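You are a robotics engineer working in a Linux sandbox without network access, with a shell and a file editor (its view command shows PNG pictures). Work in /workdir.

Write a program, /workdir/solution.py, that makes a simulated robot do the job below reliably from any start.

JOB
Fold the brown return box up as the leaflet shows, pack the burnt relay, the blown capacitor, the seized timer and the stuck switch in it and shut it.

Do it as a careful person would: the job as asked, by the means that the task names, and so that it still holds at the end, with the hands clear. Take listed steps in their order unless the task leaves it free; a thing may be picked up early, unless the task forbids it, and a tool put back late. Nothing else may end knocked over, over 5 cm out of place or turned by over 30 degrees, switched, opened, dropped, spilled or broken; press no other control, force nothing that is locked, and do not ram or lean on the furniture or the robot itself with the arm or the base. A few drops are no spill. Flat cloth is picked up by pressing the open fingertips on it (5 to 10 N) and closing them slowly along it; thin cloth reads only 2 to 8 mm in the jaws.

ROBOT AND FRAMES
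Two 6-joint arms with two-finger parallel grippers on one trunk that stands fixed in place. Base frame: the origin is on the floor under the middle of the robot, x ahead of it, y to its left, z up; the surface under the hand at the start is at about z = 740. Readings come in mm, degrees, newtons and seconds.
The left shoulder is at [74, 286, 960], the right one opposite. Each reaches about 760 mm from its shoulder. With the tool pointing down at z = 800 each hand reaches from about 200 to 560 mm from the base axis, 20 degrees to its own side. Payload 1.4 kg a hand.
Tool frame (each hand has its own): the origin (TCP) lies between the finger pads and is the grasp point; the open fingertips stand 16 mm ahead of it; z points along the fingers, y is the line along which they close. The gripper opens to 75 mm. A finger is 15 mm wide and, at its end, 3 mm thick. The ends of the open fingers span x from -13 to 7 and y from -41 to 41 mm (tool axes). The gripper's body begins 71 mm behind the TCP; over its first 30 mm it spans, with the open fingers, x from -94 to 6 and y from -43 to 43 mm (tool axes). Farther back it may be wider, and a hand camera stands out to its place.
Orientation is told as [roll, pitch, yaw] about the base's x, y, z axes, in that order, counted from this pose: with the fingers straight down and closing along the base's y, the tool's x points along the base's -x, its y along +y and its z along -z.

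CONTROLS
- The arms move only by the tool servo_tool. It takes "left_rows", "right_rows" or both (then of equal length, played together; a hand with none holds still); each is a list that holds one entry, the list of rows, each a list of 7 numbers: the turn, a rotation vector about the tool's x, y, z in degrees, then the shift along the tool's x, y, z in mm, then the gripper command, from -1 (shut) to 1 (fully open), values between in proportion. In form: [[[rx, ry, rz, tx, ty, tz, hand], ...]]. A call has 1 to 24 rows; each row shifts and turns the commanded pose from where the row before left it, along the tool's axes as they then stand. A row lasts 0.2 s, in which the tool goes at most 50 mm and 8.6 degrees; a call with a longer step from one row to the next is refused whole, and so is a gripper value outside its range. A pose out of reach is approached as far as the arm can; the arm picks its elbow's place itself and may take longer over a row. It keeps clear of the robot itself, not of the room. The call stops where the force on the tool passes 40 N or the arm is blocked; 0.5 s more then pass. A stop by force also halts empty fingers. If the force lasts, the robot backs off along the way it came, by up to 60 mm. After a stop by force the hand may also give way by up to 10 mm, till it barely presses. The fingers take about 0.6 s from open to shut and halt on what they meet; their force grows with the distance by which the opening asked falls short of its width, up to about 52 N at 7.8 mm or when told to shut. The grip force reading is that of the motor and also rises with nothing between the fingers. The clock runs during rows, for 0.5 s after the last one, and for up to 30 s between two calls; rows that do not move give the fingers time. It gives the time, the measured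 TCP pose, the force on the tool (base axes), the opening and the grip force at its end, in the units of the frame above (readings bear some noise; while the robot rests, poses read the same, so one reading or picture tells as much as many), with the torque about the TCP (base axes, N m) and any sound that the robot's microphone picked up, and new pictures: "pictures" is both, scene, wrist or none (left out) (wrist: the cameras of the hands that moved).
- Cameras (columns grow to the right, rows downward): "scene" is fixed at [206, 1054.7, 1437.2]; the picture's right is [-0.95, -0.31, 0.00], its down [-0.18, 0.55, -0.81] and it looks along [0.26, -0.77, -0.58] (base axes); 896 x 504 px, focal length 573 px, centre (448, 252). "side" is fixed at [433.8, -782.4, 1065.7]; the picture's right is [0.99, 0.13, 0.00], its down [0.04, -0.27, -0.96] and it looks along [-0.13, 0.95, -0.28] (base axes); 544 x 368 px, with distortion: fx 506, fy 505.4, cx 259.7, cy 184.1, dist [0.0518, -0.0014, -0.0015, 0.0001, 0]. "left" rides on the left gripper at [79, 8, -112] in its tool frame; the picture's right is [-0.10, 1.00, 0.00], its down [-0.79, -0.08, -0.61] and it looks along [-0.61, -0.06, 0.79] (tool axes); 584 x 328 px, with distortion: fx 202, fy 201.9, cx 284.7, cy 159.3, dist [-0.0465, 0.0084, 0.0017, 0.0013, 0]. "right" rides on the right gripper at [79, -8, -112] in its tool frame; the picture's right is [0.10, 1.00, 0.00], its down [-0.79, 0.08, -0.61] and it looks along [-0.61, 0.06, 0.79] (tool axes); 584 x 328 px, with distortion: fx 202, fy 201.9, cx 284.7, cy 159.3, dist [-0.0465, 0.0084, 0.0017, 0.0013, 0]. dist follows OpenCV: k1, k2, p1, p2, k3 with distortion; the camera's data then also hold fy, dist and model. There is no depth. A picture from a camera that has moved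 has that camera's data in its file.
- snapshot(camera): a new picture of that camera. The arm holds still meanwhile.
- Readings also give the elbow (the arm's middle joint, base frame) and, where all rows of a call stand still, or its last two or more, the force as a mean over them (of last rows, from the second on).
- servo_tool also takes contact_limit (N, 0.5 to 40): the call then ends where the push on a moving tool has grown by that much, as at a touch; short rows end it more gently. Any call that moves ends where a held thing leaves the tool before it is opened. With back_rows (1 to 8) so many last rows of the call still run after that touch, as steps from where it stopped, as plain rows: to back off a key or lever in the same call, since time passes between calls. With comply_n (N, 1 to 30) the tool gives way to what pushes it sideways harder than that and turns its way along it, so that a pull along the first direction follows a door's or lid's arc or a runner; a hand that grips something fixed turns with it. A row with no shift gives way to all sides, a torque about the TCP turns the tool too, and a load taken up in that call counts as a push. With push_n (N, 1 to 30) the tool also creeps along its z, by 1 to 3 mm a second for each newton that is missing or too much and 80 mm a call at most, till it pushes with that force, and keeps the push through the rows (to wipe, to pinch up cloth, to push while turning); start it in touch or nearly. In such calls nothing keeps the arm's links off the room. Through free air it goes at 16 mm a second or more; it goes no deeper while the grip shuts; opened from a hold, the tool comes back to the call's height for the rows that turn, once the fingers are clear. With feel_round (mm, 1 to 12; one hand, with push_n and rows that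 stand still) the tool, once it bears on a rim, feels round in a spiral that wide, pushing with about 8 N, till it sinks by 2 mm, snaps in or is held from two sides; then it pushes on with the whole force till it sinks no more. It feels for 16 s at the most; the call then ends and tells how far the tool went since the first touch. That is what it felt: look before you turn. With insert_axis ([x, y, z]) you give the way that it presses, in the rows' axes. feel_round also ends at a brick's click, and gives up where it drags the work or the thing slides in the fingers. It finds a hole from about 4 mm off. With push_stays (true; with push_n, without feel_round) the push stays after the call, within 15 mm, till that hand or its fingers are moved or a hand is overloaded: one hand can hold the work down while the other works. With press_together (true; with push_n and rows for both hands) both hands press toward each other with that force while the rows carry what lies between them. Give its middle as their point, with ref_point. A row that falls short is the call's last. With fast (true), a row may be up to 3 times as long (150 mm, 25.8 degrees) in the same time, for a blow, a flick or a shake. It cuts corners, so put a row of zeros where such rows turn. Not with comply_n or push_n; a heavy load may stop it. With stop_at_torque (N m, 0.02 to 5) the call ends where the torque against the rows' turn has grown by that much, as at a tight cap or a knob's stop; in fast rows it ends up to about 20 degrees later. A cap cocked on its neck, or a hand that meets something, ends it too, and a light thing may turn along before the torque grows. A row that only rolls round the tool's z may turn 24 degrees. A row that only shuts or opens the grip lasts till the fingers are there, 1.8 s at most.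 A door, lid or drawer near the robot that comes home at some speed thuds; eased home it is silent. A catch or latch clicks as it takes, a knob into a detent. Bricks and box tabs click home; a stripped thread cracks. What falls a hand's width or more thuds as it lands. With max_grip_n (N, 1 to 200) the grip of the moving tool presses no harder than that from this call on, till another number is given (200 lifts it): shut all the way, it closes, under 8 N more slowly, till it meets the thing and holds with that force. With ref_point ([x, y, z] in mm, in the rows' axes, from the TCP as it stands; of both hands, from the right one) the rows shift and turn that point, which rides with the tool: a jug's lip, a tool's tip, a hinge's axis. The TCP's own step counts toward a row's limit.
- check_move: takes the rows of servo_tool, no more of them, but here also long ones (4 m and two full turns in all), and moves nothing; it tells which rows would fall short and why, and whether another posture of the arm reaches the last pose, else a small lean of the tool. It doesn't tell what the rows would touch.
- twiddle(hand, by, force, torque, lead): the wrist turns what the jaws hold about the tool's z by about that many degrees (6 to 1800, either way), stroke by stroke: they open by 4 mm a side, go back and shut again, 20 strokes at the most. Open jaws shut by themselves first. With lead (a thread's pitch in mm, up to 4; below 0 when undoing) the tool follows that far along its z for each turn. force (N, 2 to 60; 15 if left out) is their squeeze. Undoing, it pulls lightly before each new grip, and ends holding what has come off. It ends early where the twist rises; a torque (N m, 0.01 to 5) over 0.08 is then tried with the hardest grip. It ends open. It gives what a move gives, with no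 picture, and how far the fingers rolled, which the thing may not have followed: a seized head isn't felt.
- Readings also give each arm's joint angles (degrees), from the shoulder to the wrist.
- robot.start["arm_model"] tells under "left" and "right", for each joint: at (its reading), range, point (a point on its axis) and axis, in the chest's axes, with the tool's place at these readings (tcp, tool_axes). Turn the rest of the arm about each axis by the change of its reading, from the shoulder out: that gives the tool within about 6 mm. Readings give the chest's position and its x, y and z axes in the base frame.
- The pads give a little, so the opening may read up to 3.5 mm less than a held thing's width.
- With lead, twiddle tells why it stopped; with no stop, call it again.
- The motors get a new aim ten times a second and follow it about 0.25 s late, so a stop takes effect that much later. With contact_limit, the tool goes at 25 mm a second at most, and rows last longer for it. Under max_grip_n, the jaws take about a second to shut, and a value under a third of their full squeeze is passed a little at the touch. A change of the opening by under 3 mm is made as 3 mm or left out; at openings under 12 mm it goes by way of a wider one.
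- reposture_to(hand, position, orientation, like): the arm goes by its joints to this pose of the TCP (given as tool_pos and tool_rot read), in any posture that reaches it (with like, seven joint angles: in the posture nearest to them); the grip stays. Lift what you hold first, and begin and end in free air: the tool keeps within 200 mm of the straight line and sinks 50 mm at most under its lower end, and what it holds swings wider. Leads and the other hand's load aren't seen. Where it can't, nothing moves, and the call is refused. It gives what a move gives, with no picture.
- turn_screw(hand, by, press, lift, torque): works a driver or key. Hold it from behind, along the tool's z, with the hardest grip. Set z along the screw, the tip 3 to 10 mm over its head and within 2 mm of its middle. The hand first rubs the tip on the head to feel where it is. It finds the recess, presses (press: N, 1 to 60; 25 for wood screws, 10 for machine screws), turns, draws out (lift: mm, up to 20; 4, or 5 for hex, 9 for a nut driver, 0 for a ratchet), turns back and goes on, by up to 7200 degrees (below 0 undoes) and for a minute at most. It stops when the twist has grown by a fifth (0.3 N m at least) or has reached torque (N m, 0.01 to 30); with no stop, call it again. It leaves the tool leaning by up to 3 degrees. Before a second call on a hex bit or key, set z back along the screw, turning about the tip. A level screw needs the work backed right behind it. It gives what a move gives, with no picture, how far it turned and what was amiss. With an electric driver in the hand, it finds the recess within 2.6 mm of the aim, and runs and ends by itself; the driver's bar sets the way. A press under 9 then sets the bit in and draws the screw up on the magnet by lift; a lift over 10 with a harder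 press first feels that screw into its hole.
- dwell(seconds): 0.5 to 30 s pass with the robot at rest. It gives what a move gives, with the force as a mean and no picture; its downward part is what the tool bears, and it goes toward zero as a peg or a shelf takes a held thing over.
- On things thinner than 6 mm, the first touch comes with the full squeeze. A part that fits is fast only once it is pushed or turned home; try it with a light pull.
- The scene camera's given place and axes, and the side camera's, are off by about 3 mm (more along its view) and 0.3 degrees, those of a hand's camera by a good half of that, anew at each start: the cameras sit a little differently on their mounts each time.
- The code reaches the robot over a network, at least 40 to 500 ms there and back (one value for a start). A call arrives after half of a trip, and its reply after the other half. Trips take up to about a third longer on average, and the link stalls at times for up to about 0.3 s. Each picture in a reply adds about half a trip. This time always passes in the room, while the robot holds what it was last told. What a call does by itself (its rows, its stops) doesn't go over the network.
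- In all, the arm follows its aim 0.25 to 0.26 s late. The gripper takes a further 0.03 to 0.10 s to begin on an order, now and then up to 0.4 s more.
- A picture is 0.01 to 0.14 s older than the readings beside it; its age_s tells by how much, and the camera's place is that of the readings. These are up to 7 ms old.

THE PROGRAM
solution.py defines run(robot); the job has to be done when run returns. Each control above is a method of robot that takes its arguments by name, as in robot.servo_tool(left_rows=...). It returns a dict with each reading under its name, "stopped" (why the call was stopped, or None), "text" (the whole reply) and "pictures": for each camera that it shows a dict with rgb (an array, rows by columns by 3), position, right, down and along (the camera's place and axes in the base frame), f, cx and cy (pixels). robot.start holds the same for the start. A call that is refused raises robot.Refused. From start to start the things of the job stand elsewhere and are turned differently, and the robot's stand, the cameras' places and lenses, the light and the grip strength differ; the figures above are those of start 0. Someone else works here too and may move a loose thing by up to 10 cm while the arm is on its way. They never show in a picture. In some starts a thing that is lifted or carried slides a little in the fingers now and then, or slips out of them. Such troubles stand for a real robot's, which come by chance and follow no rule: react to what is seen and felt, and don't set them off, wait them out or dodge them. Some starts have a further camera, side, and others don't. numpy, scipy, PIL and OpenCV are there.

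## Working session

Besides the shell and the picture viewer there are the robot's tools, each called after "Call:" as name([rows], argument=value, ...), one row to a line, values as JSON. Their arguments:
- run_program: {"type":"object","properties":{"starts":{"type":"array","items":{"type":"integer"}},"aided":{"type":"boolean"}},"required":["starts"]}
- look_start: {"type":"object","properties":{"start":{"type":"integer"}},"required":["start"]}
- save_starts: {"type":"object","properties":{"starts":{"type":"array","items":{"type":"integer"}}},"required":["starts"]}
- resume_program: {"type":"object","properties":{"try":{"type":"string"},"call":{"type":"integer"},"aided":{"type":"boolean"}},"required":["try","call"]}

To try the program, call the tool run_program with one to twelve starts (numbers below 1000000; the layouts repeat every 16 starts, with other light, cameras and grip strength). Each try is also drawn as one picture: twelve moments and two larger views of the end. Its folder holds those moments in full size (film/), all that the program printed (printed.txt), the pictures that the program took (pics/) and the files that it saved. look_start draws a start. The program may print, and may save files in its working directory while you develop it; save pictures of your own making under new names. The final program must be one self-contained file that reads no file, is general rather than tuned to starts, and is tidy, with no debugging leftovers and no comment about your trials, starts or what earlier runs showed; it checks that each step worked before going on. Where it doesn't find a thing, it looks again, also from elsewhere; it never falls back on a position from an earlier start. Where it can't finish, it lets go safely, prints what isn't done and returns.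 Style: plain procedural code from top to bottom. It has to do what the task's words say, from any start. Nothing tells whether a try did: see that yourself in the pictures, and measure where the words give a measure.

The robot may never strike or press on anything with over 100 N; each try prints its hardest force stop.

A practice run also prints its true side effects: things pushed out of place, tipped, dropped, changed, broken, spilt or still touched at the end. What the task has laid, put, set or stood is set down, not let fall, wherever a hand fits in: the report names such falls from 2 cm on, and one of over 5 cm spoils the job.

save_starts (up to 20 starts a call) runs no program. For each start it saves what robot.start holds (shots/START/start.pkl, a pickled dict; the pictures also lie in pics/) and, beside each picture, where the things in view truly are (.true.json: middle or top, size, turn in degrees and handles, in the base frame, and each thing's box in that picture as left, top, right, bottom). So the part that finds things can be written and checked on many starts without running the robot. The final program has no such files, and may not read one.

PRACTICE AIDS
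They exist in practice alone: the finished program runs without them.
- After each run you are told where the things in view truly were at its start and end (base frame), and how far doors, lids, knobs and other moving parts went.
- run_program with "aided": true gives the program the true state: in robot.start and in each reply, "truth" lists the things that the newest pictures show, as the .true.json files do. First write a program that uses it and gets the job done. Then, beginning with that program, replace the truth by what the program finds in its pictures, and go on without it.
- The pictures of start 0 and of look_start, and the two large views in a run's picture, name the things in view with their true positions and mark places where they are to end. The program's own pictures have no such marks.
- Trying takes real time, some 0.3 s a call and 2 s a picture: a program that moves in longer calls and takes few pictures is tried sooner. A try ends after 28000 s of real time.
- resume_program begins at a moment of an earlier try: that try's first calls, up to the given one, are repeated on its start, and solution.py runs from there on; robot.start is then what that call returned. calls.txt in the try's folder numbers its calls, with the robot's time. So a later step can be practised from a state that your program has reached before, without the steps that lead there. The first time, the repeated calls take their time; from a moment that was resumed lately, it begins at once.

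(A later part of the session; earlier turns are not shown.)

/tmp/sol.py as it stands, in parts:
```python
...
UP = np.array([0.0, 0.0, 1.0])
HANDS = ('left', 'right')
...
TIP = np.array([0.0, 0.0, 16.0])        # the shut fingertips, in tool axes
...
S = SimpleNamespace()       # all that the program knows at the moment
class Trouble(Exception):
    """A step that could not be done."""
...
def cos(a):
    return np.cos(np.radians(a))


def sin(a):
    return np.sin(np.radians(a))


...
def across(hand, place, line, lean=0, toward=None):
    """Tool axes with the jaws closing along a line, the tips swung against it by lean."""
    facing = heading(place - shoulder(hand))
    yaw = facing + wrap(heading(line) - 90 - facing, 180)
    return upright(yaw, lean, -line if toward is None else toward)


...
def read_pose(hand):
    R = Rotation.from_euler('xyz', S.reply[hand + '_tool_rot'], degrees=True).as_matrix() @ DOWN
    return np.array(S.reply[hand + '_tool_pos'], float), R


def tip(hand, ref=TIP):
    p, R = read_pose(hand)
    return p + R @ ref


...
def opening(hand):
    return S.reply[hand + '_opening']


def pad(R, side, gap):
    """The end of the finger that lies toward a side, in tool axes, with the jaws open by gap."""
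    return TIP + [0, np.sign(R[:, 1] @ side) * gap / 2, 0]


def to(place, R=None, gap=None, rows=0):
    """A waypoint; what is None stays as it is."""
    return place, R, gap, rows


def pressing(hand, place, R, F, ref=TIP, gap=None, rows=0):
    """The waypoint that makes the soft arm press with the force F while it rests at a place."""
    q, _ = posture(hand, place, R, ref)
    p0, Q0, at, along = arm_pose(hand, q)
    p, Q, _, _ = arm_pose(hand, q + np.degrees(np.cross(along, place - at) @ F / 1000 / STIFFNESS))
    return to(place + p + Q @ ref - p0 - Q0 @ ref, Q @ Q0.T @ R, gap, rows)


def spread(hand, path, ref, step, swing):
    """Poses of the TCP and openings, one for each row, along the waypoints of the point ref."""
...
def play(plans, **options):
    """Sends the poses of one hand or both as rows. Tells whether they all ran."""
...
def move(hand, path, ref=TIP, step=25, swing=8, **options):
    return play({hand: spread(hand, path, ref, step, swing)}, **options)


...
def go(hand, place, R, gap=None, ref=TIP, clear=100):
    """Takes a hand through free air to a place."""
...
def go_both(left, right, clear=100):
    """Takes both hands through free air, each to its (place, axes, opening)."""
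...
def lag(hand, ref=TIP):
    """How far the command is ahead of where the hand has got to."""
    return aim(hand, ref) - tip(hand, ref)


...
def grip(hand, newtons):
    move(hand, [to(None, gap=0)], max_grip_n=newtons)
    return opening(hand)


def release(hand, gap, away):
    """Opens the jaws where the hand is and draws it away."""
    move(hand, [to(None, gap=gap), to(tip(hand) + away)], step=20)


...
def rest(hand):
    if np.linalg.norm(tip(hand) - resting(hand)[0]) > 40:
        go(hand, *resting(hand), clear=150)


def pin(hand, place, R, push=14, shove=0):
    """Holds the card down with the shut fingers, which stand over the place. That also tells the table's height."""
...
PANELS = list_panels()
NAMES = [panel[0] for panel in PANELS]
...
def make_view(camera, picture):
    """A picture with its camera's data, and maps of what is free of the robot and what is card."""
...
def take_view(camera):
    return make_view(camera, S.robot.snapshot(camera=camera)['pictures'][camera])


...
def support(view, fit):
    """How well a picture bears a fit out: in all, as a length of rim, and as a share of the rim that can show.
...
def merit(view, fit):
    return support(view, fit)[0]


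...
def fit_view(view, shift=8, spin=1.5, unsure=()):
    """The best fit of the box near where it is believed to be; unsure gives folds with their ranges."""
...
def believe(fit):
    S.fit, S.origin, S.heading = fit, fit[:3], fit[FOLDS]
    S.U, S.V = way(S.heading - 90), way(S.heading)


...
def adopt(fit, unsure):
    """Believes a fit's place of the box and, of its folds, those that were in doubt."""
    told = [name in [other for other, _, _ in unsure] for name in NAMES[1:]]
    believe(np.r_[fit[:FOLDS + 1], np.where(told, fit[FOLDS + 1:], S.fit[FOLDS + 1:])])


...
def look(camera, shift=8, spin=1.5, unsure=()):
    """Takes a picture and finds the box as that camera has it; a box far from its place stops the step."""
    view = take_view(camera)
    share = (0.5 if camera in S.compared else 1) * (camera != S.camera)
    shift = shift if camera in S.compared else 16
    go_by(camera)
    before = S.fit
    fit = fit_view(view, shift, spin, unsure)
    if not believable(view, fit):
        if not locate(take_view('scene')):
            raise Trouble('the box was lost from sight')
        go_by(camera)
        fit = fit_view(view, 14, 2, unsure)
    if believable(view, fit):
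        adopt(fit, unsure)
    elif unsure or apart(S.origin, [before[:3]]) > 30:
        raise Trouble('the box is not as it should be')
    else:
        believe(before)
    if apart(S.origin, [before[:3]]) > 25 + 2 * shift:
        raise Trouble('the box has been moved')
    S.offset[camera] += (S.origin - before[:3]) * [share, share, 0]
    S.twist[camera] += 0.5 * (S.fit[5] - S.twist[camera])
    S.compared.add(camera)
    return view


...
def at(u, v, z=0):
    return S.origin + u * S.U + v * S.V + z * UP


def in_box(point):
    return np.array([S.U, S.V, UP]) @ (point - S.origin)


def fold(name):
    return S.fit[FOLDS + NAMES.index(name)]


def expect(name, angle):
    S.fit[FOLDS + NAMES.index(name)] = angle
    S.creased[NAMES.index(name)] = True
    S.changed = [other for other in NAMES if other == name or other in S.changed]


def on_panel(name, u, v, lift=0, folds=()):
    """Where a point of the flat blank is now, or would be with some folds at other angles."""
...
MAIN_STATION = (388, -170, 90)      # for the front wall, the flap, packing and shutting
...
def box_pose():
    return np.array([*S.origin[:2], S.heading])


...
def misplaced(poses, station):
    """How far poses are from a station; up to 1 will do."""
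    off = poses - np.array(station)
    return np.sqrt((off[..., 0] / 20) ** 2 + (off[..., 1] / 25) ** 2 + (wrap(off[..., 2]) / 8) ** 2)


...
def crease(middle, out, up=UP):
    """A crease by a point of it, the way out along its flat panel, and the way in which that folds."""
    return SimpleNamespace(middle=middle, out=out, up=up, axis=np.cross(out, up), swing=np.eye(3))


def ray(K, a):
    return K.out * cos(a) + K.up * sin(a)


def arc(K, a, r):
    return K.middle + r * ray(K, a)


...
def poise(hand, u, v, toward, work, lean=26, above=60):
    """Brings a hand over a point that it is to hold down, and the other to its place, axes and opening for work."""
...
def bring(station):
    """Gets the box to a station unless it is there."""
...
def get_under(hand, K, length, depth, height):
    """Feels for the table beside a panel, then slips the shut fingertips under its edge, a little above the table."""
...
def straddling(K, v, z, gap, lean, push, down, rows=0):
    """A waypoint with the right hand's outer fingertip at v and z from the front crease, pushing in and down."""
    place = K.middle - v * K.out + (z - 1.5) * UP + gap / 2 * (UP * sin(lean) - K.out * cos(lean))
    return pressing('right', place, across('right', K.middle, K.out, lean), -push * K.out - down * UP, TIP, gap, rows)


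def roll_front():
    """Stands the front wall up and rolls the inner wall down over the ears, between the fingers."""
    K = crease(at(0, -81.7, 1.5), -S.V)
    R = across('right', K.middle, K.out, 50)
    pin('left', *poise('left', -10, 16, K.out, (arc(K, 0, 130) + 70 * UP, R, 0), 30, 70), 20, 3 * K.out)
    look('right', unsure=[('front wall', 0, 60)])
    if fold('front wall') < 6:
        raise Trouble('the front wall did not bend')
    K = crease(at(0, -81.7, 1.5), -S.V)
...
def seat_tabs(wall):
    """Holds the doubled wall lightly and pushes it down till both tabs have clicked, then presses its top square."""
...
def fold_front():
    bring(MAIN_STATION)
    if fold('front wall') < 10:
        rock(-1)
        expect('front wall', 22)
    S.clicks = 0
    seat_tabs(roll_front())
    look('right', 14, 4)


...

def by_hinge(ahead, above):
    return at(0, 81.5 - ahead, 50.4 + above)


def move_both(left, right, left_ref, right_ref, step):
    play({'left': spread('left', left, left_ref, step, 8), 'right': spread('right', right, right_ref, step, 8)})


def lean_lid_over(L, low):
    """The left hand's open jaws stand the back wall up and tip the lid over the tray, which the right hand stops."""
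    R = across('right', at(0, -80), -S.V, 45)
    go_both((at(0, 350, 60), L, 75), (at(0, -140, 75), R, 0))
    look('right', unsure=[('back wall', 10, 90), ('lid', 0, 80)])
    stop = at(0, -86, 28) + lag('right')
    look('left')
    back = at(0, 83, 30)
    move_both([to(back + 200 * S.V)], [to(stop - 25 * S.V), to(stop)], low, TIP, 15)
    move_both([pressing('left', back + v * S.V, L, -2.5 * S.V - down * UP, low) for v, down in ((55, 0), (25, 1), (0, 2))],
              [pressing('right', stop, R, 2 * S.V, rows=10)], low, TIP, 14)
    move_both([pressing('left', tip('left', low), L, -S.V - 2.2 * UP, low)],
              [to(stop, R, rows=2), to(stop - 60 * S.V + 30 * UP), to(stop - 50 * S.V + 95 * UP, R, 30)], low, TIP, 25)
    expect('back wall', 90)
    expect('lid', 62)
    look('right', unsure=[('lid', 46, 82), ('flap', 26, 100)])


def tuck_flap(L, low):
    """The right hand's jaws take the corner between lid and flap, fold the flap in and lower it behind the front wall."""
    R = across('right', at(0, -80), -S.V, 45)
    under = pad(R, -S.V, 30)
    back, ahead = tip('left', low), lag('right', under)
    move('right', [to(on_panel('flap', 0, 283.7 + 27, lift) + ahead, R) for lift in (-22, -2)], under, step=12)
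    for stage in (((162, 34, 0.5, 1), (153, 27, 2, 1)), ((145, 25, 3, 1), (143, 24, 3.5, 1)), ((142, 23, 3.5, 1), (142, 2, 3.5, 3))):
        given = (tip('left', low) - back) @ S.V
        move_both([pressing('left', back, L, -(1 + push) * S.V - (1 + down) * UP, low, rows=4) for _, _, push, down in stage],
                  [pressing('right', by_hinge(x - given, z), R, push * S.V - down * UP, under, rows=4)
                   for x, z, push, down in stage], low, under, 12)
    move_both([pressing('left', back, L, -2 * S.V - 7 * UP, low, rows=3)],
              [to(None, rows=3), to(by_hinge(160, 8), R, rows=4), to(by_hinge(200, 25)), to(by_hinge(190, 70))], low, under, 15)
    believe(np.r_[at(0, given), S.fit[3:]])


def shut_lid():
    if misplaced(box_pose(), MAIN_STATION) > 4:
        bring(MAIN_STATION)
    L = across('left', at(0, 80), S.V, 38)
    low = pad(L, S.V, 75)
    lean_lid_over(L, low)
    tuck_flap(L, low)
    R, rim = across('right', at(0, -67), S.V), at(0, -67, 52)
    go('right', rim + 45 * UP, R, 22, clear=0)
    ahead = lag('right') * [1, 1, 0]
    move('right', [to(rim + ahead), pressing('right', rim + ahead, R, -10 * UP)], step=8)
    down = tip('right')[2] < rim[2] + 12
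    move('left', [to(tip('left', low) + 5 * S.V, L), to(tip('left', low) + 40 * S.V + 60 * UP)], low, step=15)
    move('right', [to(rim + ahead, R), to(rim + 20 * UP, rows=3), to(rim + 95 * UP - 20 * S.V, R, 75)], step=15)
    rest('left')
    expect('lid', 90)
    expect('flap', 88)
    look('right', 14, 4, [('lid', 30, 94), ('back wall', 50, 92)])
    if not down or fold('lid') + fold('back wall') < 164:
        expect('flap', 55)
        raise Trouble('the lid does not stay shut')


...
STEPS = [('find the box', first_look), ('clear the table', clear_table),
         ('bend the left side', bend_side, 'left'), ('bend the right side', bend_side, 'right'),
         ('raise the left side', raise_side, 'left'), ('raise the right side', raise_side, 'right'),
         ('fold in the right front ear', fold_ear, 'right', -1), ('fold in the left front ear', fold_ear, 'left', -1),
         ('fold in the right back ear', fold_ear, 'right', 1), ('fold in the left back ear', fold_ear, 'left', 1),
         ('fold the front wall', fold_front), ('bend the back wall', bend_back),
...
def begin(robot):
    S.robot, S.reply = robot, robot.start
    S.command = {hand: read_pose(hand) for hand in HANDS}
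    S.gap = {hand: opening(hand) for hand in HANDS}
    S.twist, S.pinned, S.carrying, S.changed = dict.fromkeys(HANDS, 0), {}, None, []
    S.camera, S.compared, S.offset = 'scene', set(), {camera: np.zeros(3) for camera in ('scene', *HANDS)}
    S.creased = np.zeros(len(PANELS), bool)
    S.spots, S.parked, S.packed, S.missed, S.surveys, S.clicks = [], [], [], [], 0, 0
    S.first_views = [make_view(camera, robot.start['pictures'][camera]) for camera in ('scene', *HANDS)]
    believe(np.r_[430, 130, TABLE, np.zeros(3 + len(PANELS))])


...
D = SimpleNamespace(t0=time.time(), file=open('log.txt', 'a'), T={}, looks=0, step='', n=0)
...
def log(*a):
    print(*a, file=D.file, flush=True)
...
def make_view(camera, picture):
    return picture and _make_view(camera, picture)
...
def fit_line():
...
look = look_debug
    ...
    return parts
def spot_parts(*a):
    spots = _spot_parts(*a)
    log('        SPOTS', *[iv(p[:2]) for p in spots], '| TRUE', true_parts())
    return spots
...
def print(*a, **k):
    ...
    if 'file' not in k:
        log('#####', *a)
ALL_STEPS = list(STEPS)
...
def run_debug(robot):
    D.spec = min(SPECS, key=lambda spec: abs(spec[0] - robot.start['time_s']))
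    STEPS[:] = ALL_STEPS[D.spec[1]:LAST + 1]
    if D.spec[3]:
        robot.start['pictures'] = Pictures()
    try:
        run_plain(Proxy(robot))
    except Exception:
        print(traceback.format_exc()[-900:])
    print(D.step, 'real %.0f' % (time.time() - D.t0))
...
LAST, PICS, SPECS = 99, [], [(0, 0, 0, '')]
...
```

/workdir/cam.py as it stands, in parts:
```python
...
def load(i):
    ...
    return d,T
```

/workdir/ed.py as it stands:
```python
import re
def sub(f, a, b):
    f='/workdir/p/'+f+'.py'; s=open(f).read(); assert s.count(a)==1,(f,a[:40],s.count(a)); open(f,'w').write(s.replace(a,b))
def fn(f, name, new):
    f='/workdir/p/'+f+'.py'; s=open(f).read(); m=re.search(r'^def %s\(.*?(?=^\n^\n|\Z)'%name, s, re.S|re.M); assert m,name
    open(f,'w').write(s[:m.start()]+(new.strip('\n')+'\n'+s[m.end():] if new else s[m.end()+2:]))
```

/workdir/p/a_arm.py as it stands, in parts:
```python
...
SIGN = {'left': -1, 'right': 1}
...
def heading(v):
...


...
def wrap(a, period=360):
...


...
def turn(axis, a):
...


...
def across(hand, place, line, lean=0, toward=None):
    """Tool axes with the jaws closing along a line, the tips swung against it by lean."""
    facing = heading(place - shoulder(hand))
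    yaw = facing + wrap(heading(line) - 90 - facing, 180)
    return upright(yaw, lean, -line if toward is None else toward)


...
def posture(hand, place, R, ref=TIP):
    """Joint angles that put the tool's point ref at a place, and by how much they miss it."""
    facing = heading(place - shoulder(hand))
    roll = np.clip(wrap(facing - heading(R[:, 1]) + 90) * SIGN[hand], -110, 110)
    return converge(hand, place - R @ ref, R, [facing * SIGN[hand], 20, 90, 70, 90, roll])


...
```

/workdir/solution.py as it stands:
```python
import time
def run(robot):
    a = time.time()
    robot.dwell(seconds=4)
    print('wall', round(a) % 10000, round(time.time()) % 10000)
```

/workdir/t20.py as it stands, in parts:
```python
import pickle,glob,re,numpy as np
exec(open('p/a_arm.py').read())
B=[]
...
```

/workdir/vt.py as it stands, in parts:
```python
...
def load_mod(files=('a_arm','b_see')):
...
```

```bash
cd /workdir; cat > e2.py <<'E'
from ed import *
fn('e_fold', 'roll_front', '''def stand_front():
    """Holds the floor down and stands the front wall up, with the right hand's jaws astride it. Gives its crease."""
    K = crease(at(0, -81.7, 1.5), -S.V)
    R = across('right', K.middle, K.out, 50)
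    pin('left', *poise('left', -10, 16, K.out, (arc(K, 0, 130) + 70 * UP, R, 0), 30, 70), 20, 3 * K.out)
    look('right', unsure=[('front wall', 0, 60)] + [('wall top', 0, 70), ('inner wall', 0, 90)] * (fold('wall top') > 0))
    if fold('front wall') < 6:
        raise Trouble('the front wall did not bend')
    K = crease(at(0, -81.7, 1.5), -S.V)
    poses = (-90, 22, 0, 0), (-50, 24, 1.5, 0), (-25, 29, 2, 0), (-10, 33, 3, 1)
    if fold('wall top') < 20:
        get_under('right', K, 102, 10, 8)
        move('right', [pressing('right', arc(K, a, np.interp(a, [45, 70], [93, 86])), R,
                                1.8 * ray(K, a + 90) - (a < 50) * 1.5 * ray(K, a)) for a in range(20, 71, 10)], step=14)
        poses = (-60, 40, 1.5, 0), (-36, 44, 2, 0), (-18, 42, 3, 1)
    move('right', [straddling(K, v, z, 56, 50, push, down, 2) for v, z, push, down in (*poses, (-3, 36, 4, 2))],
         step=10, max_grip_n=200)
    return K


def roll_front(K):
    """Rolls the inner wall down over the ears, between the fingers. Gives a place to hold the doubled wall at."""
    for name, angle in (('front wall', 52), ('wall top', 56), ('inner wall', 32)):
        expect(name, angle)
    for push in (4, 7, 9):
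        move('right', [straddling(K, -3, 35, 46, 36, push, 3)], step=10)
        for z, gap, lean, down in ((34, 34, 32, 5), (33, 28, 22, 9), (30, 28, 0, 12), (16, 28, 0, 12), (12, 28, 0, 18)):
            if lean or tip('right')[2] > K.middle[2] + 15:
                move('right', [straddling(K, -3, z, gap, lean, push - np.interp(z, [16, 33], [2, 0]), down, 3)], step=10)
        if tip('right')[2] < K.middle[2] + 32:
            break
        move('right', [straddling(K, -20, 52, 46, 0, 0, 0), straddling(K, -20, 32, 56, 50, 0, 0),
                       straddling(K, -3, 32, 56, 50, 5, 1)], step=12)
    else:
        raise Trouble('the inner wall would not go down')
    for gap in (22, 16, 10):
        move('right', [straddling(K, -3, 12, gap, 0, 1, 0, 2)])
    if not 6.5 < grip('right', 25) < 12:
        raise Trouble('the inner wall did not roll in')
    wall = tip('right') * [1, 1, 0] + ((K.middle[2] + S.origin[2]) / 2 + 25) * UP
    release('right', 20, wall - tip('right'))
    return wall
''')
sub('e_fold', 'seat_tabs(roll_front())', 'seat_tabs(roll_front(stand_front()))')
fn('e_fold', 'by_hinge', '')
fn('e_fold', 'move_both', '''def move_both(left, right, step, **options):
    """Moves the end of the left hand's lower finger, its jaws wide open, and the middle of the right hand's tips."""
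    low = pad(S.command['left'][1], S.V, 75)
    play({'left': spread('left', left, low, step, 8), 'right': spread('right', right, TIP, step, 8)}, **options)


def backing(place, lean, push=0, down=0, rows=0):
    """A waypoint with the left hand's lower fingertip at a place behind the box, pushing forward and down."""
    L = righted_axes('left', across('left', at(0, 80), S.V, lean))
    return pressing('left', place, L, -push * S.V - down * UP, pad(L, S.V, 75), 75, rows)


def tucking(upper, lean, gap, push=0, down=0, rows=0):
    """A waypoint with the right hand's upper fingertip at a place before the box, pushing back and down."""
    R = righted_axes('right', across('right', at(0, -80), -S.V, lean))
    return pressing('right', upper - R @ (pad(R, S.V, gap) - TIP), R, push * S.V - down * UP, TIP, gap, rows)


def righted_axes(hand, R):
    """Tool axes that make up for the turn by which a hand was last seen to be off."""
    return Rotation.from_rotvec(np.radians(S.askew[hand])).as_matrix() @ R


def finger_end(hand, side):
    return tip(hand, pad(read_pose(hand)[1], side, opening(hand)))
''')
fn('e_fold', 'lean_lid_over', '''def lean_lid_over():
    """The left hand's open jaws stand the back wall up and tip the lid over the tray, which the right hand stops."""
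    R = across('right', at(0, -80), -S.V, 45)
    go_both((at(0, 350, 55), across('left', at(0, 80), S.V, 54), 75), (at(0, -140, 75), R, 0))
    look('right', unsure=[('back wall', 10, 90), ('lid', -12, 80)])
    stop = at(0, -86, 28) + lag('right')
    look('left')
    move_both([backing(at(0, 285, 14), 54)], [to(stop - 25 * S.V), to(stop)], 15)
    move_both([backing(at(0, v, z), 54, push, down) for v, z, push, down in ((160, 30, 2, 0), (110, 35, 3, 1), (83, 35, 7, 1))],
              [pressing('right', stop, R, 4 * S.V, rows=10)], 14)
    back = finger_end('left', S.V)
    move_both([backing(back, 30, 5, 2, 6)], [to(None)], 14)
    move_both([backing(back, 30, 1.5, 3, 3)],
              [to(stop, R, rows=3), to(stop - 50 * S.V + 20 * UP), tucking(at(0, -135, 105), 66, 37)], 25)
    expect('back wall', 90)
    expect('lid', 68)
    look('right', unsure=[('lid', 50, 86)])
''')
fn('e_fold', 'tuck_flap', '''def tuck_flap():
    """The right hand's upper finger folds the flap in till its lower one meets the front wall, then lowers it behind that."""
    back, lid = finger_end('left', S.V), fold('lid')
    ahead = lag('right')
    touch = on_panel('flap', 0, 283.7 + 27, -1.5)
    move('right', [tucking(touch + ahead + share * (12 * UP - 16 * S.V), 66, 37) for share in (1, 0)], step=12)
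    bent = on_panel('flap', 0, 283.7 + 26, -1.5, {'lid': max(lid, 72), 'flap': fold('flap') + 5})
    move_both([backing(back, 28, 2, 3, 3), backing(back, 28, 3, 3, 3)],
              [tucking(bent, 66, 37, 0.5, 0.5, 3), tucking(at(0, -80, 77), 66, 37, 2.5, 0.5, 3)], 12)
    move_both([backing(back, 28, push, 2, 3) for push in (6, 12)],
              [tucking(at(0, v, z), 66, 37, push, 0.5, 3) for v, z, push in ((-70, 73, 6), (-66.5, 72, 12))], 12)
    lower = finger_end('right', -S.V)
    for lean, gap, rear in ((56, 27, 24), (43, 21, 20)):
        move_both([backing(back, rear, 12, 3, 3)], [tucking(lower + gap * (cos(lean) * S.V + sin(lean) * UP), lean, gap, 12, 2, 3)], 12)
    upper = finger_end('right', S.V)
    move_both([backing(back, 18, 3, 4, 4), backing(back, 12, 2, 6, 4)],
              [tucking(upper, 43, 21, 0, 2, 4), tucking(upper - 25 * S.V + 3 * UP, 43, 21, rows=4), to(upper - 45 * S.V + 50 * UP)], 15)
    believe(np.r_[at(0, np.clip(in_box(lower)[1] + 83.2, -15, 15)), S.fit[3:]])


def lid_is_shut():
    """Whether a picture from the front shows the lid shut rather than in one of the ways that it springs open."""
    move('right', [tucking(at(0, -190, 120), 55, 75)])
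    view, fits = take_view('right'), []
    for angles in ((90, 90, 90), (88, 64, 30), (65, 54, 50), (50, 53, 50)):
        for name, angle in zip(('back wall', 'lid', 'flap'), angles):
            expect(name, angle)
        unsure = [(name, fold(name) - 10, fold(name) + 4) for name in ('lid', 'back wall', 'flap')]
        fits.append(fit_view(view, 14, 4, unsure))
    fit = max(fits, key=lambda fit: merit(view, fit))
    adopt(fit, unsure)
    return support(view, fit)[2] > 0.75 and fold('lid') + fold('back wall') > 172
''')
fn('e_fold', 'shut_lid', '''def shut_lid():
    if misplaced(box_pose(), MAIN_STATION) > 4:
        bring(MAIN_STATION)
    lean_lid_over()
    tuck_flap()
    R, rim = across('right', at(0, -65), S.V), at(0, -65, 52)
    go('right', rim + 45 * UP, R, 24, clear=0)
    ahead = lag('right') * [1, 1, 0]
    move('right', [to(rim + ahead), pressing('right', rim + ahead, R, -10 * UP)], step=8)
    back = finger_end('left', S.V)
    move_both([backing(back + 5 * S.V + 5 * UP, 20), backing(back + 40 * S.V + 70 * UP, 30)], [to(None)], 15)
    move('right', [to(rim + ahead, R), to(rim + 20 * UP, rows=3), to(rim + 60 * UP - 30 * S.V)], step=15)
    rest('left')
    if not lid_is_shut():
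        expect('flap', 55)
        raise Trouble('the lid does not stay shut')
''')
sub('c_look', '''    S.compared.add(camera)
''', '''    S.askew[camera] = S.fit[3:6].copy()
    S.compared.add(camera)
''')
sub('e_fold', "    S.creased = np.zeros(len(PANELS), bool)\n", "    S.creased, S.askew = np.zeros(len(PANELS), bool), dict.fromkeys(HANDS, np.zeros(3))\n")
sub('z_debug', "    STEPS[:] = ALL_STEPS[D.spec[1]:LAST + 1]", "    STEPS[:] = ALL_STEPS[D.spec[1]:LAST + 1]")
sub('z_debug', "def spot_parts(*a):", """_lid_is_shut = lid_is_shut
def lid_is_shut():
    done = _lid_is_shut()
    cam, r, _ = pickle.load(open('shot%03d.pkl' % D.n, 'rb'))
    log('        FIT SHUT', done, fit_line(), 'good %.2f of %d' % support(make_view(cam, r['pictures'][cam]), S.fit)[:0:-1])
    return done
def spot_parts(*a):""")
E
python3 e2.py && python3 build.py out=/tmp/sol.py; cat mock2.py | head -70
```

```text
2063 lines
import sys, os, json, pickle, types, time, numpy as np
from scipy.spatial.transform import Rotation as Rot
d='/tmp/mock/'+sys.argv[1]; os.makedirs(d,exist_ok=True); os.chdir(d); open('log.txt','w')
M=types.ModuleType('M'); exec(compile(open('/tmp/sol.py').read(),'/tmp/sol.py','exec'),M.__dict__); S=M.S
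L=int(sys.argv[1]); soft=len(sys.argv)>2 and sys.argv[2]=='soft'
if not soft: M.STIFFNESS=M.STIFFNESS*1000
st=pickle.load(open(f'/workdir/shots/{L}/start.pkl','rb'))
things={}
import glob
for f in glob.glob(f'/workdir/shots/{L}/pics/*.true.json'):
    for t in json.load(open(f))['things']: things[t['name']]=t
box=things['brown return box']; BOX=np.array([*box['centre'][:2],box['yaw']+90.])
parts={n:[np.array([*things[n]['centre'][:2],740.]),things[n]['yaw']] for n in M.PARTS if n in things}
for a in sys.argv[3:]:
    k,x,y,w=a.split(','); parts[list(parts)[int(k)]]=[np.array([float(x),float(y),740.]),float(w)]
class Refused(Exception): pass
class Mock:
    Refused=Refused
    def __init__(s):
        s._n=0; s.t=0; S.reply=st; s.q={h:M.joints(h) for h in M.HANDS}; s.P={h:M.read_pose(h) for h in M.HANDS}; s.g={h:75 for h in M.HANDS}; s.start=st; s.held=None; s.pics=0; s.w={}
    def reply(s,text='time_s'):
        r={'time_s':round(s.t,1),'stopped':None,'text':text,'pictures':{}}
        for h in M.HANDS:
            p,R=s.P[h]; r[h+'_tool_pos']=p; r[h+'_tool_rot']=Rot.from_matrix(R@M.DOWN.T).as_euler('xyz',degrees=True); r[h+'_force']=[0,0,0]; r[h+'_opening']=max(s.g[h],s.w.get(h,0))
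            r[h+'_joint angles']=np.insert(s.q[h],2,0)
        return r
    def dwell(s,seconds): s.t+=seconds; return s.reply()
    def snapshot(s,camera): s._n+=1; s.t+=0.5; s.pics+=1; return s.reply()
    def servo_tool(s,**a):
        import traceback; names=[f.name for f in traceback.extract_stack()]; s._n+=1
        for h in M.HANDS:
            bad=[]
            for row in a.get(h+'_rows',[[]])[0]:
                assert np.linalg.norm(row[:3])<8.6 and np.linalg.norm(row[3:6])<50, (row,names)
                p,R=s.P[h]; s.P[h]=(p+R@np.array(row[3:6]),R@Rot.from_rotvec(np.radians(row[:3])).as_matrix()); s.g[h]=(row[6]+1)*37.5
                q,e=M.converge(h,*s.P[h],s.q[h]); s.q[h]=q
                x,y,z=(s.P[h][0]+M.BALLS[:,:3]@s.P[h][1].T).T
                body=min(*(np.hypot(np.maximum(x-120,0),np.maximum(z-848,0))-M.BALLS[:,3]),np.hypot(x[3]-85,y[3]-M.shoulder(h)[1])-35)
                x,y,z=(S.board[:,None]-M.arm_pose(h,q)[2][3:]).T; board=np.hypot(np.maximum(x*0.866-z*0.5,0),np.maximum(y,0)).min()
                if e>1 or q[2]<33 or body<5 or board<60: bad.append((round(e+max(5-body,0)+max(60-board,0)),'e%.0f body%.0f board%.0f'%(e,body,board),q.round(),s.P[h][0].round()))
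                if s.held and s.held[0]==h: parts[s.held[1]]=[(s.P[h][0]+s.P[h][1]@M.GRASP)*[1,1,0]+[0,0,740],M.heading(s.P[h][1][:,1])+s.held[2]]
            if bad: print('   MOCK',s._n,names[-7:-2],h,len(bad),max(bad,key=lambda b:b[0]))
            if h+'_rows' in a:
                if 'grip' in names:
                    s.w[h]=30 if 'take_part' in names else 9 if 'fold_front' in names and 'rock' not in names and 'slide' not in names else 2.2
                    if 'take_part' in names:
                        n=min(parts,key=lambda n:np.linalg.norm(parts[n][0]-s.P[h][0])); s.held=(h,n,parts[n][1]-M.heading(s.P[h][1][:,1]))
                if 'draw_into_reach' in names and 'go' not in names and 'rest' not in names:
                    n=sys._getframe(4).f_locals['part'].name; parts[n][0]=(s.P[h][0]+s.P[h][1]@M.TIP)*[1,1,0]+[0,0,740]; print('drawn',n,parts[n][0])
                if 'release' in names: s.w[h]=0; s.held=None
        s.t+=0.8+0.2*len(a.get('left_rows',a.get('right_rows'))[0]); return s.reply('click, click' if 'seat_tabs' in names else 'time_s')
R=Mock()
def take_view(c): S.robot.snapshot(camera=c); return None
M.take_view=take_view; M.make_view=lambda *a:None; M.upright_view=lambda v:v; M.righted=lambda v,e:v
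def look(c,*a,**k): take_view(c)
M.look=look
first=[1]
def locate(view,*a):
    f=S.fit.copy()
    if first: f[[0,1,6]]=BOX; first.pop()
    M.believe(f); return True
M.locate=locate
M.spot_parts=lambda v,e:[p[0].copy() for p in parts.values()]
M.parts_near=lambda v,place,far=130,h=0:sorted([types.SimpleNamespace(name=n,place=p[0].copy(),yaw=p[1],size=M.PARTS[n][:2]) for n,p in parts.items() if np.abs(p[0]-place)[:2].max()<far],key=lambda p:np.linalg.norm(p.place-place))
print('layout',L,BOX,len(parts))
M.run(R); print('time',R.t,'calls',R._n,'pics',R.pics, 'pushes',open('log.txt').read().count('PUSH'))
```

```bash
cd /workdir; cat > e3.py <<'E'
from ed import *
fn('e_fold', 'tucking', '''def tucking(place, lean, gap, push=0, down=0, rows=0, side=1):
    """A waypoint with the right hand's upper (side 1) or lower fingertip at a place, pushing back and down."""
    R = righted_axes('right', across('right', at(0, -80), -S.V, lean))
    return pressing('right', place - R @ (pad(R, side * S.V, gap) - TIP), R, push * S.V - down * UP, TIP, gap, rows)
''')
sub('e_fold', "[tucking(lower + gap * (cos(lean) * S.V + sin(lean) * UP), lean, gap, 12, 2, 3)], 12)", "[tucking(lower, lean, gap, 12, 2, 3, -1)], 12)")
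E
python3 e3.py; sed -i "s/^M.look=look/M.look=look\nM.lid_is_shut=lambda:M.move('right',[M.tucking(M.at(0,-190,120),55,75)])/" mock2.py; python3 build.py out=/tmp/sol.py; python3 mock2.py 11 soft 2>&1 | tail -20 | cut -c1-220;  python3 mock2.py 3 2>&1 | tail | cut -c1-220; awk '/===== 17/{f=1} f' /tmp/mock/3/log.txt | cut -c1-150
```

```text
2063 lines
layout 11 [338. 290. -18.] 4
Traceback (most recent call last):
  File "/tmp/sol.py", line 2056, in run_debug
    run_plain(Proxy(robot))
    ~~~~~~~~~^^^^^^^^^^^^^^
  File "/tmp/sol.py", line 1923, in run
    while todo and carry_out(*todo[0]):
                   ~~~~~~~~~^^^^^^^^^^
  File "/tmp/sol.py", line 2031, in carry_out
    done = _carry_out(what, *a)
  File "/tmp/sol.py", line 1913, in carry_out
    step(*arguments)
    ~~~~^^^^^^^^^^^^
  File "/tmp/sol.py", line 1461, in bend_side
    look(side, 14, 4, [(name, 0, 36)] + [(hand + ' side', 0, 50)] * (fold(hand + ' side') > 0))
                                        ~~~~~~~~~~~~~~~~~~~~~~~~~~^~~~~~~~~~~~~~~~~~~~~~~~~~~~
TypeError: can't multiply sequence by non-int of type 'numpy.bool'

0:0/0s 1:0/130s  real 7
time 185.50000000000003 calls 92 pics 17 pushes 2
  File "/tmp/sol.py", line 1913, in carry_out
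    step(*arguments)
    ~~~~^^^^^^^^^^^^
  File "/tmp/sol.py", line 1461, in bend_side
    look(side, 14, 4, [(name, 0, 36)] + [(hand + ' side', 0, 50)] * (fold(hand + ' side') > 0))
                                        ~~~~~~~~~~~~~~~~~~~~~~~~~~^~~~~~~~~~~~~~~~~~~~~~~~~~~~
TypeError: can't multiply sequence by non-int of type 'numpy.bool'

0:0/0s 1:0/122s  real 6
time 143.30000000000004 calls 72 pics 17 pushes 3
```

```bash
cd /workdir; cat > e4.py <<'E'
from ed import *
sub('e_fold', "* (fold(hand + ' side') > 0))", "* creased(hand + ' side'))")
sub('e_fold', "* (fold('wall top') > 0))", "* creased('wall top'))")
sub('c_look', "def expect(name, angle):", """def creased(name):
    return bool(S.creased[NAMES.index(name)])


def expect(name, angle):""")
E
python3 e4.py; python3 build.py out=/tmp/sol.py; python3 mock2.py 11 soft 2>&1 | tail -20 | cut -c1-220;  python3 mock2.py 3 2>&1 | tail | cut -c1-220; awk '/===== 17/{f=1} f' /tmp/mock/3/log.txt | cut -c1-150
```

```text
2067 lines
layout 11 [338. 290. -18.] 4
   MOCK 342 ['slide', 'rest', 'go', 'move', 'play'] left 1 (0, 'e0 body233 board402', array([35., 59., 33., 73., 86., 34.]), array([467., -27., 905.]))
   MOCK 455 ['carry_out', 'shut_lid', 'lean_lid_over', 'move_both', 'play'] right 1 (3, 'e3 body126 board775', array([-26.,  61.,  75.,  88.,  35., -50.]), array([ 388., -327.,  835.]))
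   MOCK 462 ['carry_out', 'shut_lid', 'tuck_flap', 'move_both', 'play'] left 7 (11, 'e11 body127 board487', array([48., 80., 21., 70., 82., 49.]), array([ 381., -148.,  784.]))
The box is folded, packed and shut.
0:0/0s 1:0/130s 2:67/55s 3:93/53s 4:119/79s 5:161/77s 6:203/30s 7:218/29s 8:233/29s 9:248/29s 10:263/93s 11:309/14s 12:318/45s 13:341/48s 14:366/42s 15:387/21s 16:397/84s 17:448/47s  real 12
time 909.9000000000021 calls 470 pics 97 pushes 2
layout 3 [396. 269.  18.] 4
   MOCK 314 ['slide', 'rest', 'go', 'move', 'play'] left 1 (0, 'e0 body233 board464', array([35., 59., 33., 73., 86., 34.]), array([467., -27., 905.]))
   MOCK 428 ['carry_out', 'shut_lid', 'lean_lid_over', 'move_both', 'play'] right 1 (3, 'e3 body126 board807', array([-26.,  61.,  75.,  88.,  35., -50.]), array([ 388., -327.,  835.]))
   MOCK 435 ['carry_out', 'shut_lid', 'tuck_flap', 'move_both', 'play'] left 5 (0, 'e0 body138 board521', array([46., 73., 31., 67., 82., 47.]), array([ 388., -120.,  798.]))
   MOCK 441 ['carry_out', 'shut_lid', '<lambda>', 'move', 'play'] right 1 (11, 'e11 body134 board861', array([-32.,  60.,  66.,  88.,  46., -47.]), array([ 388., -393.,  838.]))
The box is folded, packed and shut.
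0:0/0s 1:0/122s 2:62/21s 3:73/19s 4:84/69s 5:129/69s 6:174/28s 7:189/28s 8:204/27s 9:219/27s 10:234/85s 11:281/14s 12:290/39s 13:313/42s 14:338/40s 15:360/20s 16:370/87s 17:421/44s  real 11
time 785.5000000000009 calls 442 pics 97 pushes 3
===== 17 shut the lid after call 421
422 10/742 lean_lid_over>go_both r15 L(0,350,55) e(173,-240,-135) F(0,0,0) o75 R(-0,-140,75) e(10,-125,-20) F(0,0,0) o0 
423     lean_lid_over>look right TRUE 
424     lean_lid_over>look left TRUE 
425 10/745 lean_lid_over>move_both r6 L(0,263,44) e(0,-87,-11) F(0,0,0) o75 R(0,-86,28) e(0,54,-47) F(0,0,0) o0 
426 10/749 lean_lid_over>move_both r15 L(-0,61,65) e(-0,-202,21) F(0,0,0) o75 R(-0,-86,28) e(-0,0,0) F(0,0,0) o0 
427 10/751 lean_lid_over>move_both r6 L(0,50,54) e(0,-10,-12) F(0,0,0) o75 R(-0,-86,28) e(-0,-0,0) F(0,0,0) o0 
428 10/753 lean_lid_over>move_both r9 L(-0,51,54) e(-0,0,-0) F(0,0,0) o75 R(-0,-143,88) e(0,-57,60) F(0,0,0) o37 
429     lean_lid_over>look right TRUE 
430 10/756 shut_lid>tuck_flap r5 R(0,-93,80) e(0,50,-9) F(0,0,0) o37 
431 10/758 tuck_flap>move_both r6 L(-0,50,53) e(-0,-1,-1) F(0,0,0) o75 R(-0,-88,60) e(-0,5,-19) F(0,0,0) o37 
432 10/760 tuck_flap>move_both r6 L(0,50,53) e(0,-0,0) F(0,0,0) o75 R(-0,-74,55) e(-0,14,-5) F(0,0,0) o37 
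433 10/761 tuck_flap>move_both r3 L(0,49,50) e(-0,-1,-2) F(0,0,0) o75 R(-0,-74,49) e(-0,0,-6) F(0,0,0) o27 
434 10/762 tuck_flap>move_both r3 L(0,48,48) e(0,-1,-2) F(0,0,0) o75 R(-0,-74,45) e(-0,0,-4) F(0,0,0) o21 
435 10/766 tuck_flap>move_both r12 L(-0,46,43) e(-0,-1,-5) F(0,0,0) o75 R(-0,-111,103) e(0,-37,57) F(0,0,0) o21 
436 11/768 shut_lid>go r6 R(-0,-65,97) e(0,48,-6) F(0,0,0) o24 
437 11/770 run>shut_lid r7 R(-0,-65,52) e(-0,-0,-45) F(0,0,0) o24 
438 11/772 shut_lid>move_both r6 L(-0,89,124) e(0,44,81) F(0,0,0) o75 R(-0,-65,52) e(-0,-0,0) F(0,0,0) o24 
439 11/774 run>shut_lid r8 R(-0,-95,112) e(0,-30,60) F(0,0,0) o24 
440 11/780 rest>go r23 L(-173,588,190) e(-173,500,66) F(0,0,0) o0 
441 11/782 shut_lid><lambda> r7 R(-0,-212,89) e(-0,-117,-23) F(0,0,0) o75 
442 11/786 rest>go r15 R(-173,-252,190) e(-173,-40,101) F(0,0,0) o0 
##### The box is folded, packed and shut.
##### 0:0/0s 1:0/122s 2:62/21s 3:73/19s 4:84/69s 5:129/69s 6:174/28s 7:189/28s 8:204/27s 9:219/27s 10:234/85s 11:281/14s 12:290/39s 13:313/42s 14:338/
```

```bash
cd /workdir; cat > t40.py <<'E'
from vt import *
M=load_mod(('a_arm','b_see','c_look','d_parts','e_fold')); S=M.S
S.margin=10; S.board=np.array([[475,285,740.]]); S.askew=dict.fromkeys(M.HANDS,np.zeros(3))
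np.set_printoptions(precision=0,suppress=True,linewidth=200)
def q_of(hand,wp,ref):
    return M.posture(hand,wp[0],wp[1],ref)
for hand,sw in [('right',s) for s in (-30,-20,-10,0,10,20,30)]+[('left',s) for s in (-30,-20,-10,0,10,20,30)]:
    out=[]
    for x,y,h in ((388,-170,90),(410,-195,86),(370,-195,95),(410,-150,94),(370,-150,85)):
        M.believe(np.r_[x,y,740,0,0,0,h,np.zeros(len(M.PANELS)-1)])
        qs=[];bad=0
        if hand=='right':
            P=[((-135,105),66,37,0,0),((-95,135),66,37,0,0),((-80,77),66,37,2.5,0),((-66,72),66,37,12,0),((-66,52),43,21,12,2),((-190,120),55,75,0,0)]
        else:
            P=[((285,14),54,75,0,0),((83,35),54,75,7,1),((83,35),30,75,2,3),((83,35),20,75,12,3),((83,35),12,75,2,6)]
        for (v,z),lean,gap,push,down in P:
            R=M.across(hand,M.at(0,-80 if hand=='right' else 80),-S.V if hand=='right' else S.V,lean); R=M.turn(R[:,1],sw)@R
            ref=M.pad(R,S.V,gap); wp=M.pressing(hand,M.at(0,v,z),R,(push if hand=='right' else -push)*S.V-down*M.UP,ref)
            q,miss=M.posture(hand,wp[0],wp[1],ref); qs.append(q); bad+=miss>0.5
        out.append((np.min(qs,0),np.max(qs,0),bad))
    print(hand,sw,'tool z',R[:,2].round(2).tolist(),'min',np.min([o[0] for o in out],0),'max',np.max([o[1] for o in out],0),'bad',[o[2] for o in out])
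E
python3 t40.py
```

```text
right -30 tool z [0.56, 0.66, -0.5] min [-42.  16.  95. -44.  17. -42.] max [ -6.  45. 153.  60.  43.  31.] bad [np.int64(0), np.int64(0), np.int64(0), np.int64(0), np.int64(0)]
right -20 tool z [0.41, 0.74, -0.54] min [-40.  22.  81.  -9.  19. -48.] max [ -5.  52. 142.  75.  41.  13.] bad [np.int64(0), np.int64(0), np.int64(0), np.int64(0), np.int64(0)]
right -10 tool z [0.24, 0.79, -0.56] min [-38.  28.  67.  16.  20. -53.] max [ -4.  59. 129.  88.  44.   5.] bad [np.int64(0), np.int64(0), np.int64(1), np.int64(0), np.int64(0)]
right 0 tool z [0.07, 0.82, -0.57] min [-35.  36.  46.  33.  21. -57.] max [ -3.  70. 116.  88.  50.  -3.] bad [np.int64(2), np.int64(2), np.int64(3), np.int64(3), np.int64(0)]
right 10 tool z [-0.1, 0.82, -0.56] min [-32.  44.  22.  49.  24. -59.] max [ -1.  80. 102.  88.  56. -10.] bad [np.int64(4), np.int64(5), np.int64(5), np.int64(5), np.int64(1)]
right 20 tool z [-0.27, 0.8, -0.54] min [-29.  54.   2.  64.  27. -61.] max [  0.  91.  88.  88.  61. -16.] bad [np.int64(5), np.int64(5), np.int64(5), np.int64(5), np.int64(4)]
right 30 tool z [-0.44, 0.75, -0.5] min [-26.  64.   2.  79.  31. -62.] max [  3.  95.  72.  88.  67. -21.] bad [np.int64(6), np.int64(6), np.int64(6), np.int64(6), np.int64(5)]
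left -30 tool z [0.48, -0.22, -0.85] min [  7.  32.  70. -66.  47.  37.] max [ 60.  57. 157.  28. 109.  72.] bad [np.int64(0), np.int64(0), np.int64(0), np.int64(0), np.int64(0)]
left -20 tool z [0.32, -0.22, -0.92] min [  6.  30.  54. -48.  41.  27.] max [ 56.  64. 150.  42. 100.  69.] bad [np.int64(0), np.int64(0), np.int64(0), np.int64(0), np.int64(0)]
left -10 tool z [0.16, -0.22, -0.96] min [  6.  31.  14. -30.  38.  15.] max [ 53.  84. 140.  68.  91.  66.] bad [np.int64(0), np.int64(1), np.int64(0), np.int64(0), np.int64(0)]
left 0 tool z [-0.02, -0.21, -0.98] min [  6.  35.  22. -18.  36.   3.] max [ 50.  81. 129.  70.  83.  61.] bad [np.int64(0), np.int64(2), np.int64(0), np.int64(0), np.int64(0)]
left 10 tool z [-0.19, -0.19, -0.96] min [ 6. 41. 14. -3. 35. -9.] max [ 48.  83. 115.  76.  76.  54.] bad [np.int64(2), np.int64(3), np.int64(1), np.int64(1), np.int64(1)]
left 20 tool z [-0.36, -0.16, -0.92] min [  7.  50.  22.  16.  30. -20.] max [46. 83. 99. 81. 69. 48.] bad [np.int64(3), np.int64(4), np.int64(2), np.int64(3), np.int64(3)]
left 30 tool z [-0.51, -0.14, -0.85] min [  9.  61.   2.  44.  28. -28.] max [44. 96. 80. 88. 65. 44.] bad [np.int64(4), np.int64(5), np.int64(3), np.int64(4), np.int64(5)]
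```

```bash
cd /workdir; cat > e5.py <<'E'
from ed import *
fn('e_fold', 'righted_axes', '''def facing(hand, lean):
    """Tool axes with the tips swung toward the box and outward, set right by the turn that the hand was seen to be off."""
    R = across(hand, S.origin, -SIGN[hand] * S.V, lean)
    return Rotation.from_rotvec(np.radians(S.askew[hand])).as_matrix() @ turn(R[:, 1], -20) @ R
''')
sub('e_fold', "L = righted_axes('left', across('left', at(0, 80), S.V, lean))", "L = facing('left', lean)")
sub('e_fold', "R = righted_axes('right', across('right', at(0, -80), -S.V, lean))", "R = facing('right', lean)")
sub('e_fold', "go_both((at(0, 350, 55), across('left', at(0, 80), S.V, 54), 75),", "go_both((at(0, 350, 55), facing('left', 54), 75),")
s=open('p/a_arm.py').read(); s=s.replace('facing = heading','bearing = heading').replace('yaw = facing + wrap(heading(line) - 90 - facing','yaw = bearing + wrap(heading(line) - 90 - bearing').replace('wrap(facing - heading','wrap(bearing - heading').replace('[facing * SIGN','[bearing * SIGN'); open('p/a_arm.py','w').write(s)
E
python3 e5.py; grep -n facing p/*.py; python3 build.py out=/tmp/sol.py; python3 mock2.py 11 soft 2>&1 | tail -20 | cut -c1-220; python3 build.py 064_start184:10 pics=roll_front,stand_front,seat_tabs last=10 tries=2
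```

```text
p/e_fold.py:523:    L = facing('left', lean)
p/e_fold.py:529:    R = facing('right', lean)
p/e_fold.py:533:def facing(hand, lean):
p/e_fold.py:546:    go_both((at(0, 350, 55), facing('left', 54), 75), (at(0, -140, 75), R, 0))
2068 lines
layout 11 [338. 290. -18.] 4
   MOCK 342 ['slide', 'rest', 'go', 'move', 'play'] left 1 (0, 'e0 body233 board402', array([35., 59., 33., 73., 86., 34.]), array([467., -27., 905.]))
The box is folded, packed and shut.
0:0/0s 1:0/130s 2:67/55s 3:93/53s 4:119/79s 5:161/77s 6:203/30s 7:218/29s 8:233/29s 9:248/29s 10:263/93s 11:309/14s 12:318/45s 13:341/48s 14:366/42s 15:387/21s 16:397/84s 17:448/47s  real 13
time 908.700000000002 calls 470 pics 97 pushes 2
resume 064_start184 call 193 t 386.9
2068 lines
```

```bash
cd /workdir; python3 build.py 064_start187:17 pics=move_both,shut_lid,tuck_flap tries=1
```

```text
resume 064_start187 call 432 t 806.2
2068 lines
```

Call:
resume_program(try="064_start187", call=432, aided=true)

```text
start 187: the program ran to its end; ended at 858 s after 22 calls; force stops 0; side effects: none; picture: runs/067_start187/film.png
truly, at the start (base frame, mm): brown return box middle [338.0, 290.0, 741.0], turned -108.0 degrees; burnt relay middle [219.0, 42.0, 750.0], turned 171.0 degrees; brown return box inside top [339.0, 290.0, 743.0], turned -108.0 degrees; blown capacitor middle [472.0, -237.0, 750.0], turned 168.0 degrees; seized timer middle [278.0, -219.0, 751.0], turned -40.0 degrees; stuck switch middle [384.0, 47.0, 750.0], turned -3.0 degrees; brown return box right side middle [302.0, 180.0, 741.0], turned to 0.0 degrees (shut 90.0, open 0.0); brown return box right back ear middle [403.0, 148.0, 741.0], turned to 0.0 degrees (shut 90.0, open 0.0); brown return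 box back wall middle [439.0, 258.0, 741.0], turned to -0.0 degrees (shut 90.0, open 0.0); brown return box right front ear middle [200.0, 213.0, 741.0], turned to -0.0 degrees (shut 90.0, open 0.0); brown return box front wall middle [237.0, 323.0, 741.0], turned to -0.0 degrees (shut 90.0, open 0.0); brown return box right lid wing middle [506.0, 125.0, 741.0], turned to 0.0 degrees (shut 90.0, open 0.0); brown return box wall top middle [210.0, 331.0, 741.0], turned to -0.0 degrees (shut 90.0, open 0.0); brown return box lid middle [535.0, 227.0, 741.0], turned to 0.0 degrees (shut 90.0, open 0.0); brown return box left side middle [373.0, 401.0, 741.0], turned to 0.0 degrees (shut 90.0, open 0.0); brown return box inner wall middle [184.0, 340.0, 741.0], turned to 0.0 degrees (shut 90.0, open 0.0)
truly, at the end (base frame, mm): brown return box middle [387.0, -181.0, 741.0], turned -1.0 degrees; burnt relay middle [431.0, -216.0, 753.0], turned 179.0 degrees; brown return box inside top [387.0, -179.0, 743.0], turned -1.0 degrees; blown capacitor middle [424.0, -156.0, 753.0], turned 178.0 degrees; seized timer middle [346.0, -155.0, 754.0], turned -2.0 degrees; stuck switch middle [353.0, -211.0, 753.0], turned -1.0 degrees; brown return box left front ear middle [324.0, -258.0, 766.0], turned to 89.6 degrees (shut 90.0, open 0.0); brown return box wall top middle [386.0, -260.0, 791.0], turned to 86.0 degrees (shut 90.0, open 0.0); brown return box front wall middle [386.0, -263.0, 766.0], turned to 89.4 degrees (shut 90.0, open 0.0); brown return box inner wall middle [386.0, -256.0, 767.0], turned to 93.2 degrees (shut 90.0, open 0.0); brown return box left side middle [296.0, -179.0, 766.0], turned to 90.9 degrees (shut 90.0, open 0.0); brown return box right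 front ear middle [449.0, -261.0, 766.0], turned to 89.6 degrees (shut 90.0, open 0.0); brown return box left lid wing middle [303.0, -99.0, 853.0], turned to 91.8 degrees (shut 90.0, open 0.0); brown return box lid flap middle [389.0, -106.0, 947.0], turned to 17.9 degrees (shut 90.0, open 0.0); brown return box left back ear middle [325.0, -101.0, 766.0], turned to 87.8 degrees (shut 90.0, open 0.0); brown return box lid middle [389.0, -82.0, 854.0], turned to 51.6 degrees (shut 90.0, open 0.0)
truly, parts that move: brown return box right side turns from 90 (shut) to 0 (open) degrees: 0 at the start, 0 to 160.8 on the way, 89.1 at the end; brown return box right back ear turns from 90 (shut) to 0 (open) degrees: 0 at the start, -77.8 to 172 on the way, 89.7 at the end; brown return box back wall turns from 90 (shut) to 0 (open) degrees: -0 at the start, -0 to 90.5 on the way, 85.5 at the end; brown return box right front ear turns from 90 (shut) to 0 (open) degrees: -0 at the start, -77.8 to 172 on the way, 89.6 at the end; brown return box front wall turns from 90 (shut) to 0 (open) degrees: -0 at the start, -0 to 90.5 on the way, 89.4 at the end; brown return box right lid wing turns from 90 (shut) to 0 (open) degrees: 0 at the start, 0 to 172 on the way, 92.5 at the end; brown return box wall top turns from 90 (shut) to 0 (open) degrees: -0 at the start, -0.1 to 97.9 on the way, 86 at the end; brown return box lid turns from 90 (shut) to 0 (open) degrees: 0 at the start, -1.5 to 88.9 on the way, 51.6 at the end
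Trouble when trying to shut the lid: the lid does not stay shut.
Not done: shut the lid.
17:432/46s FAILED  real 2974
```

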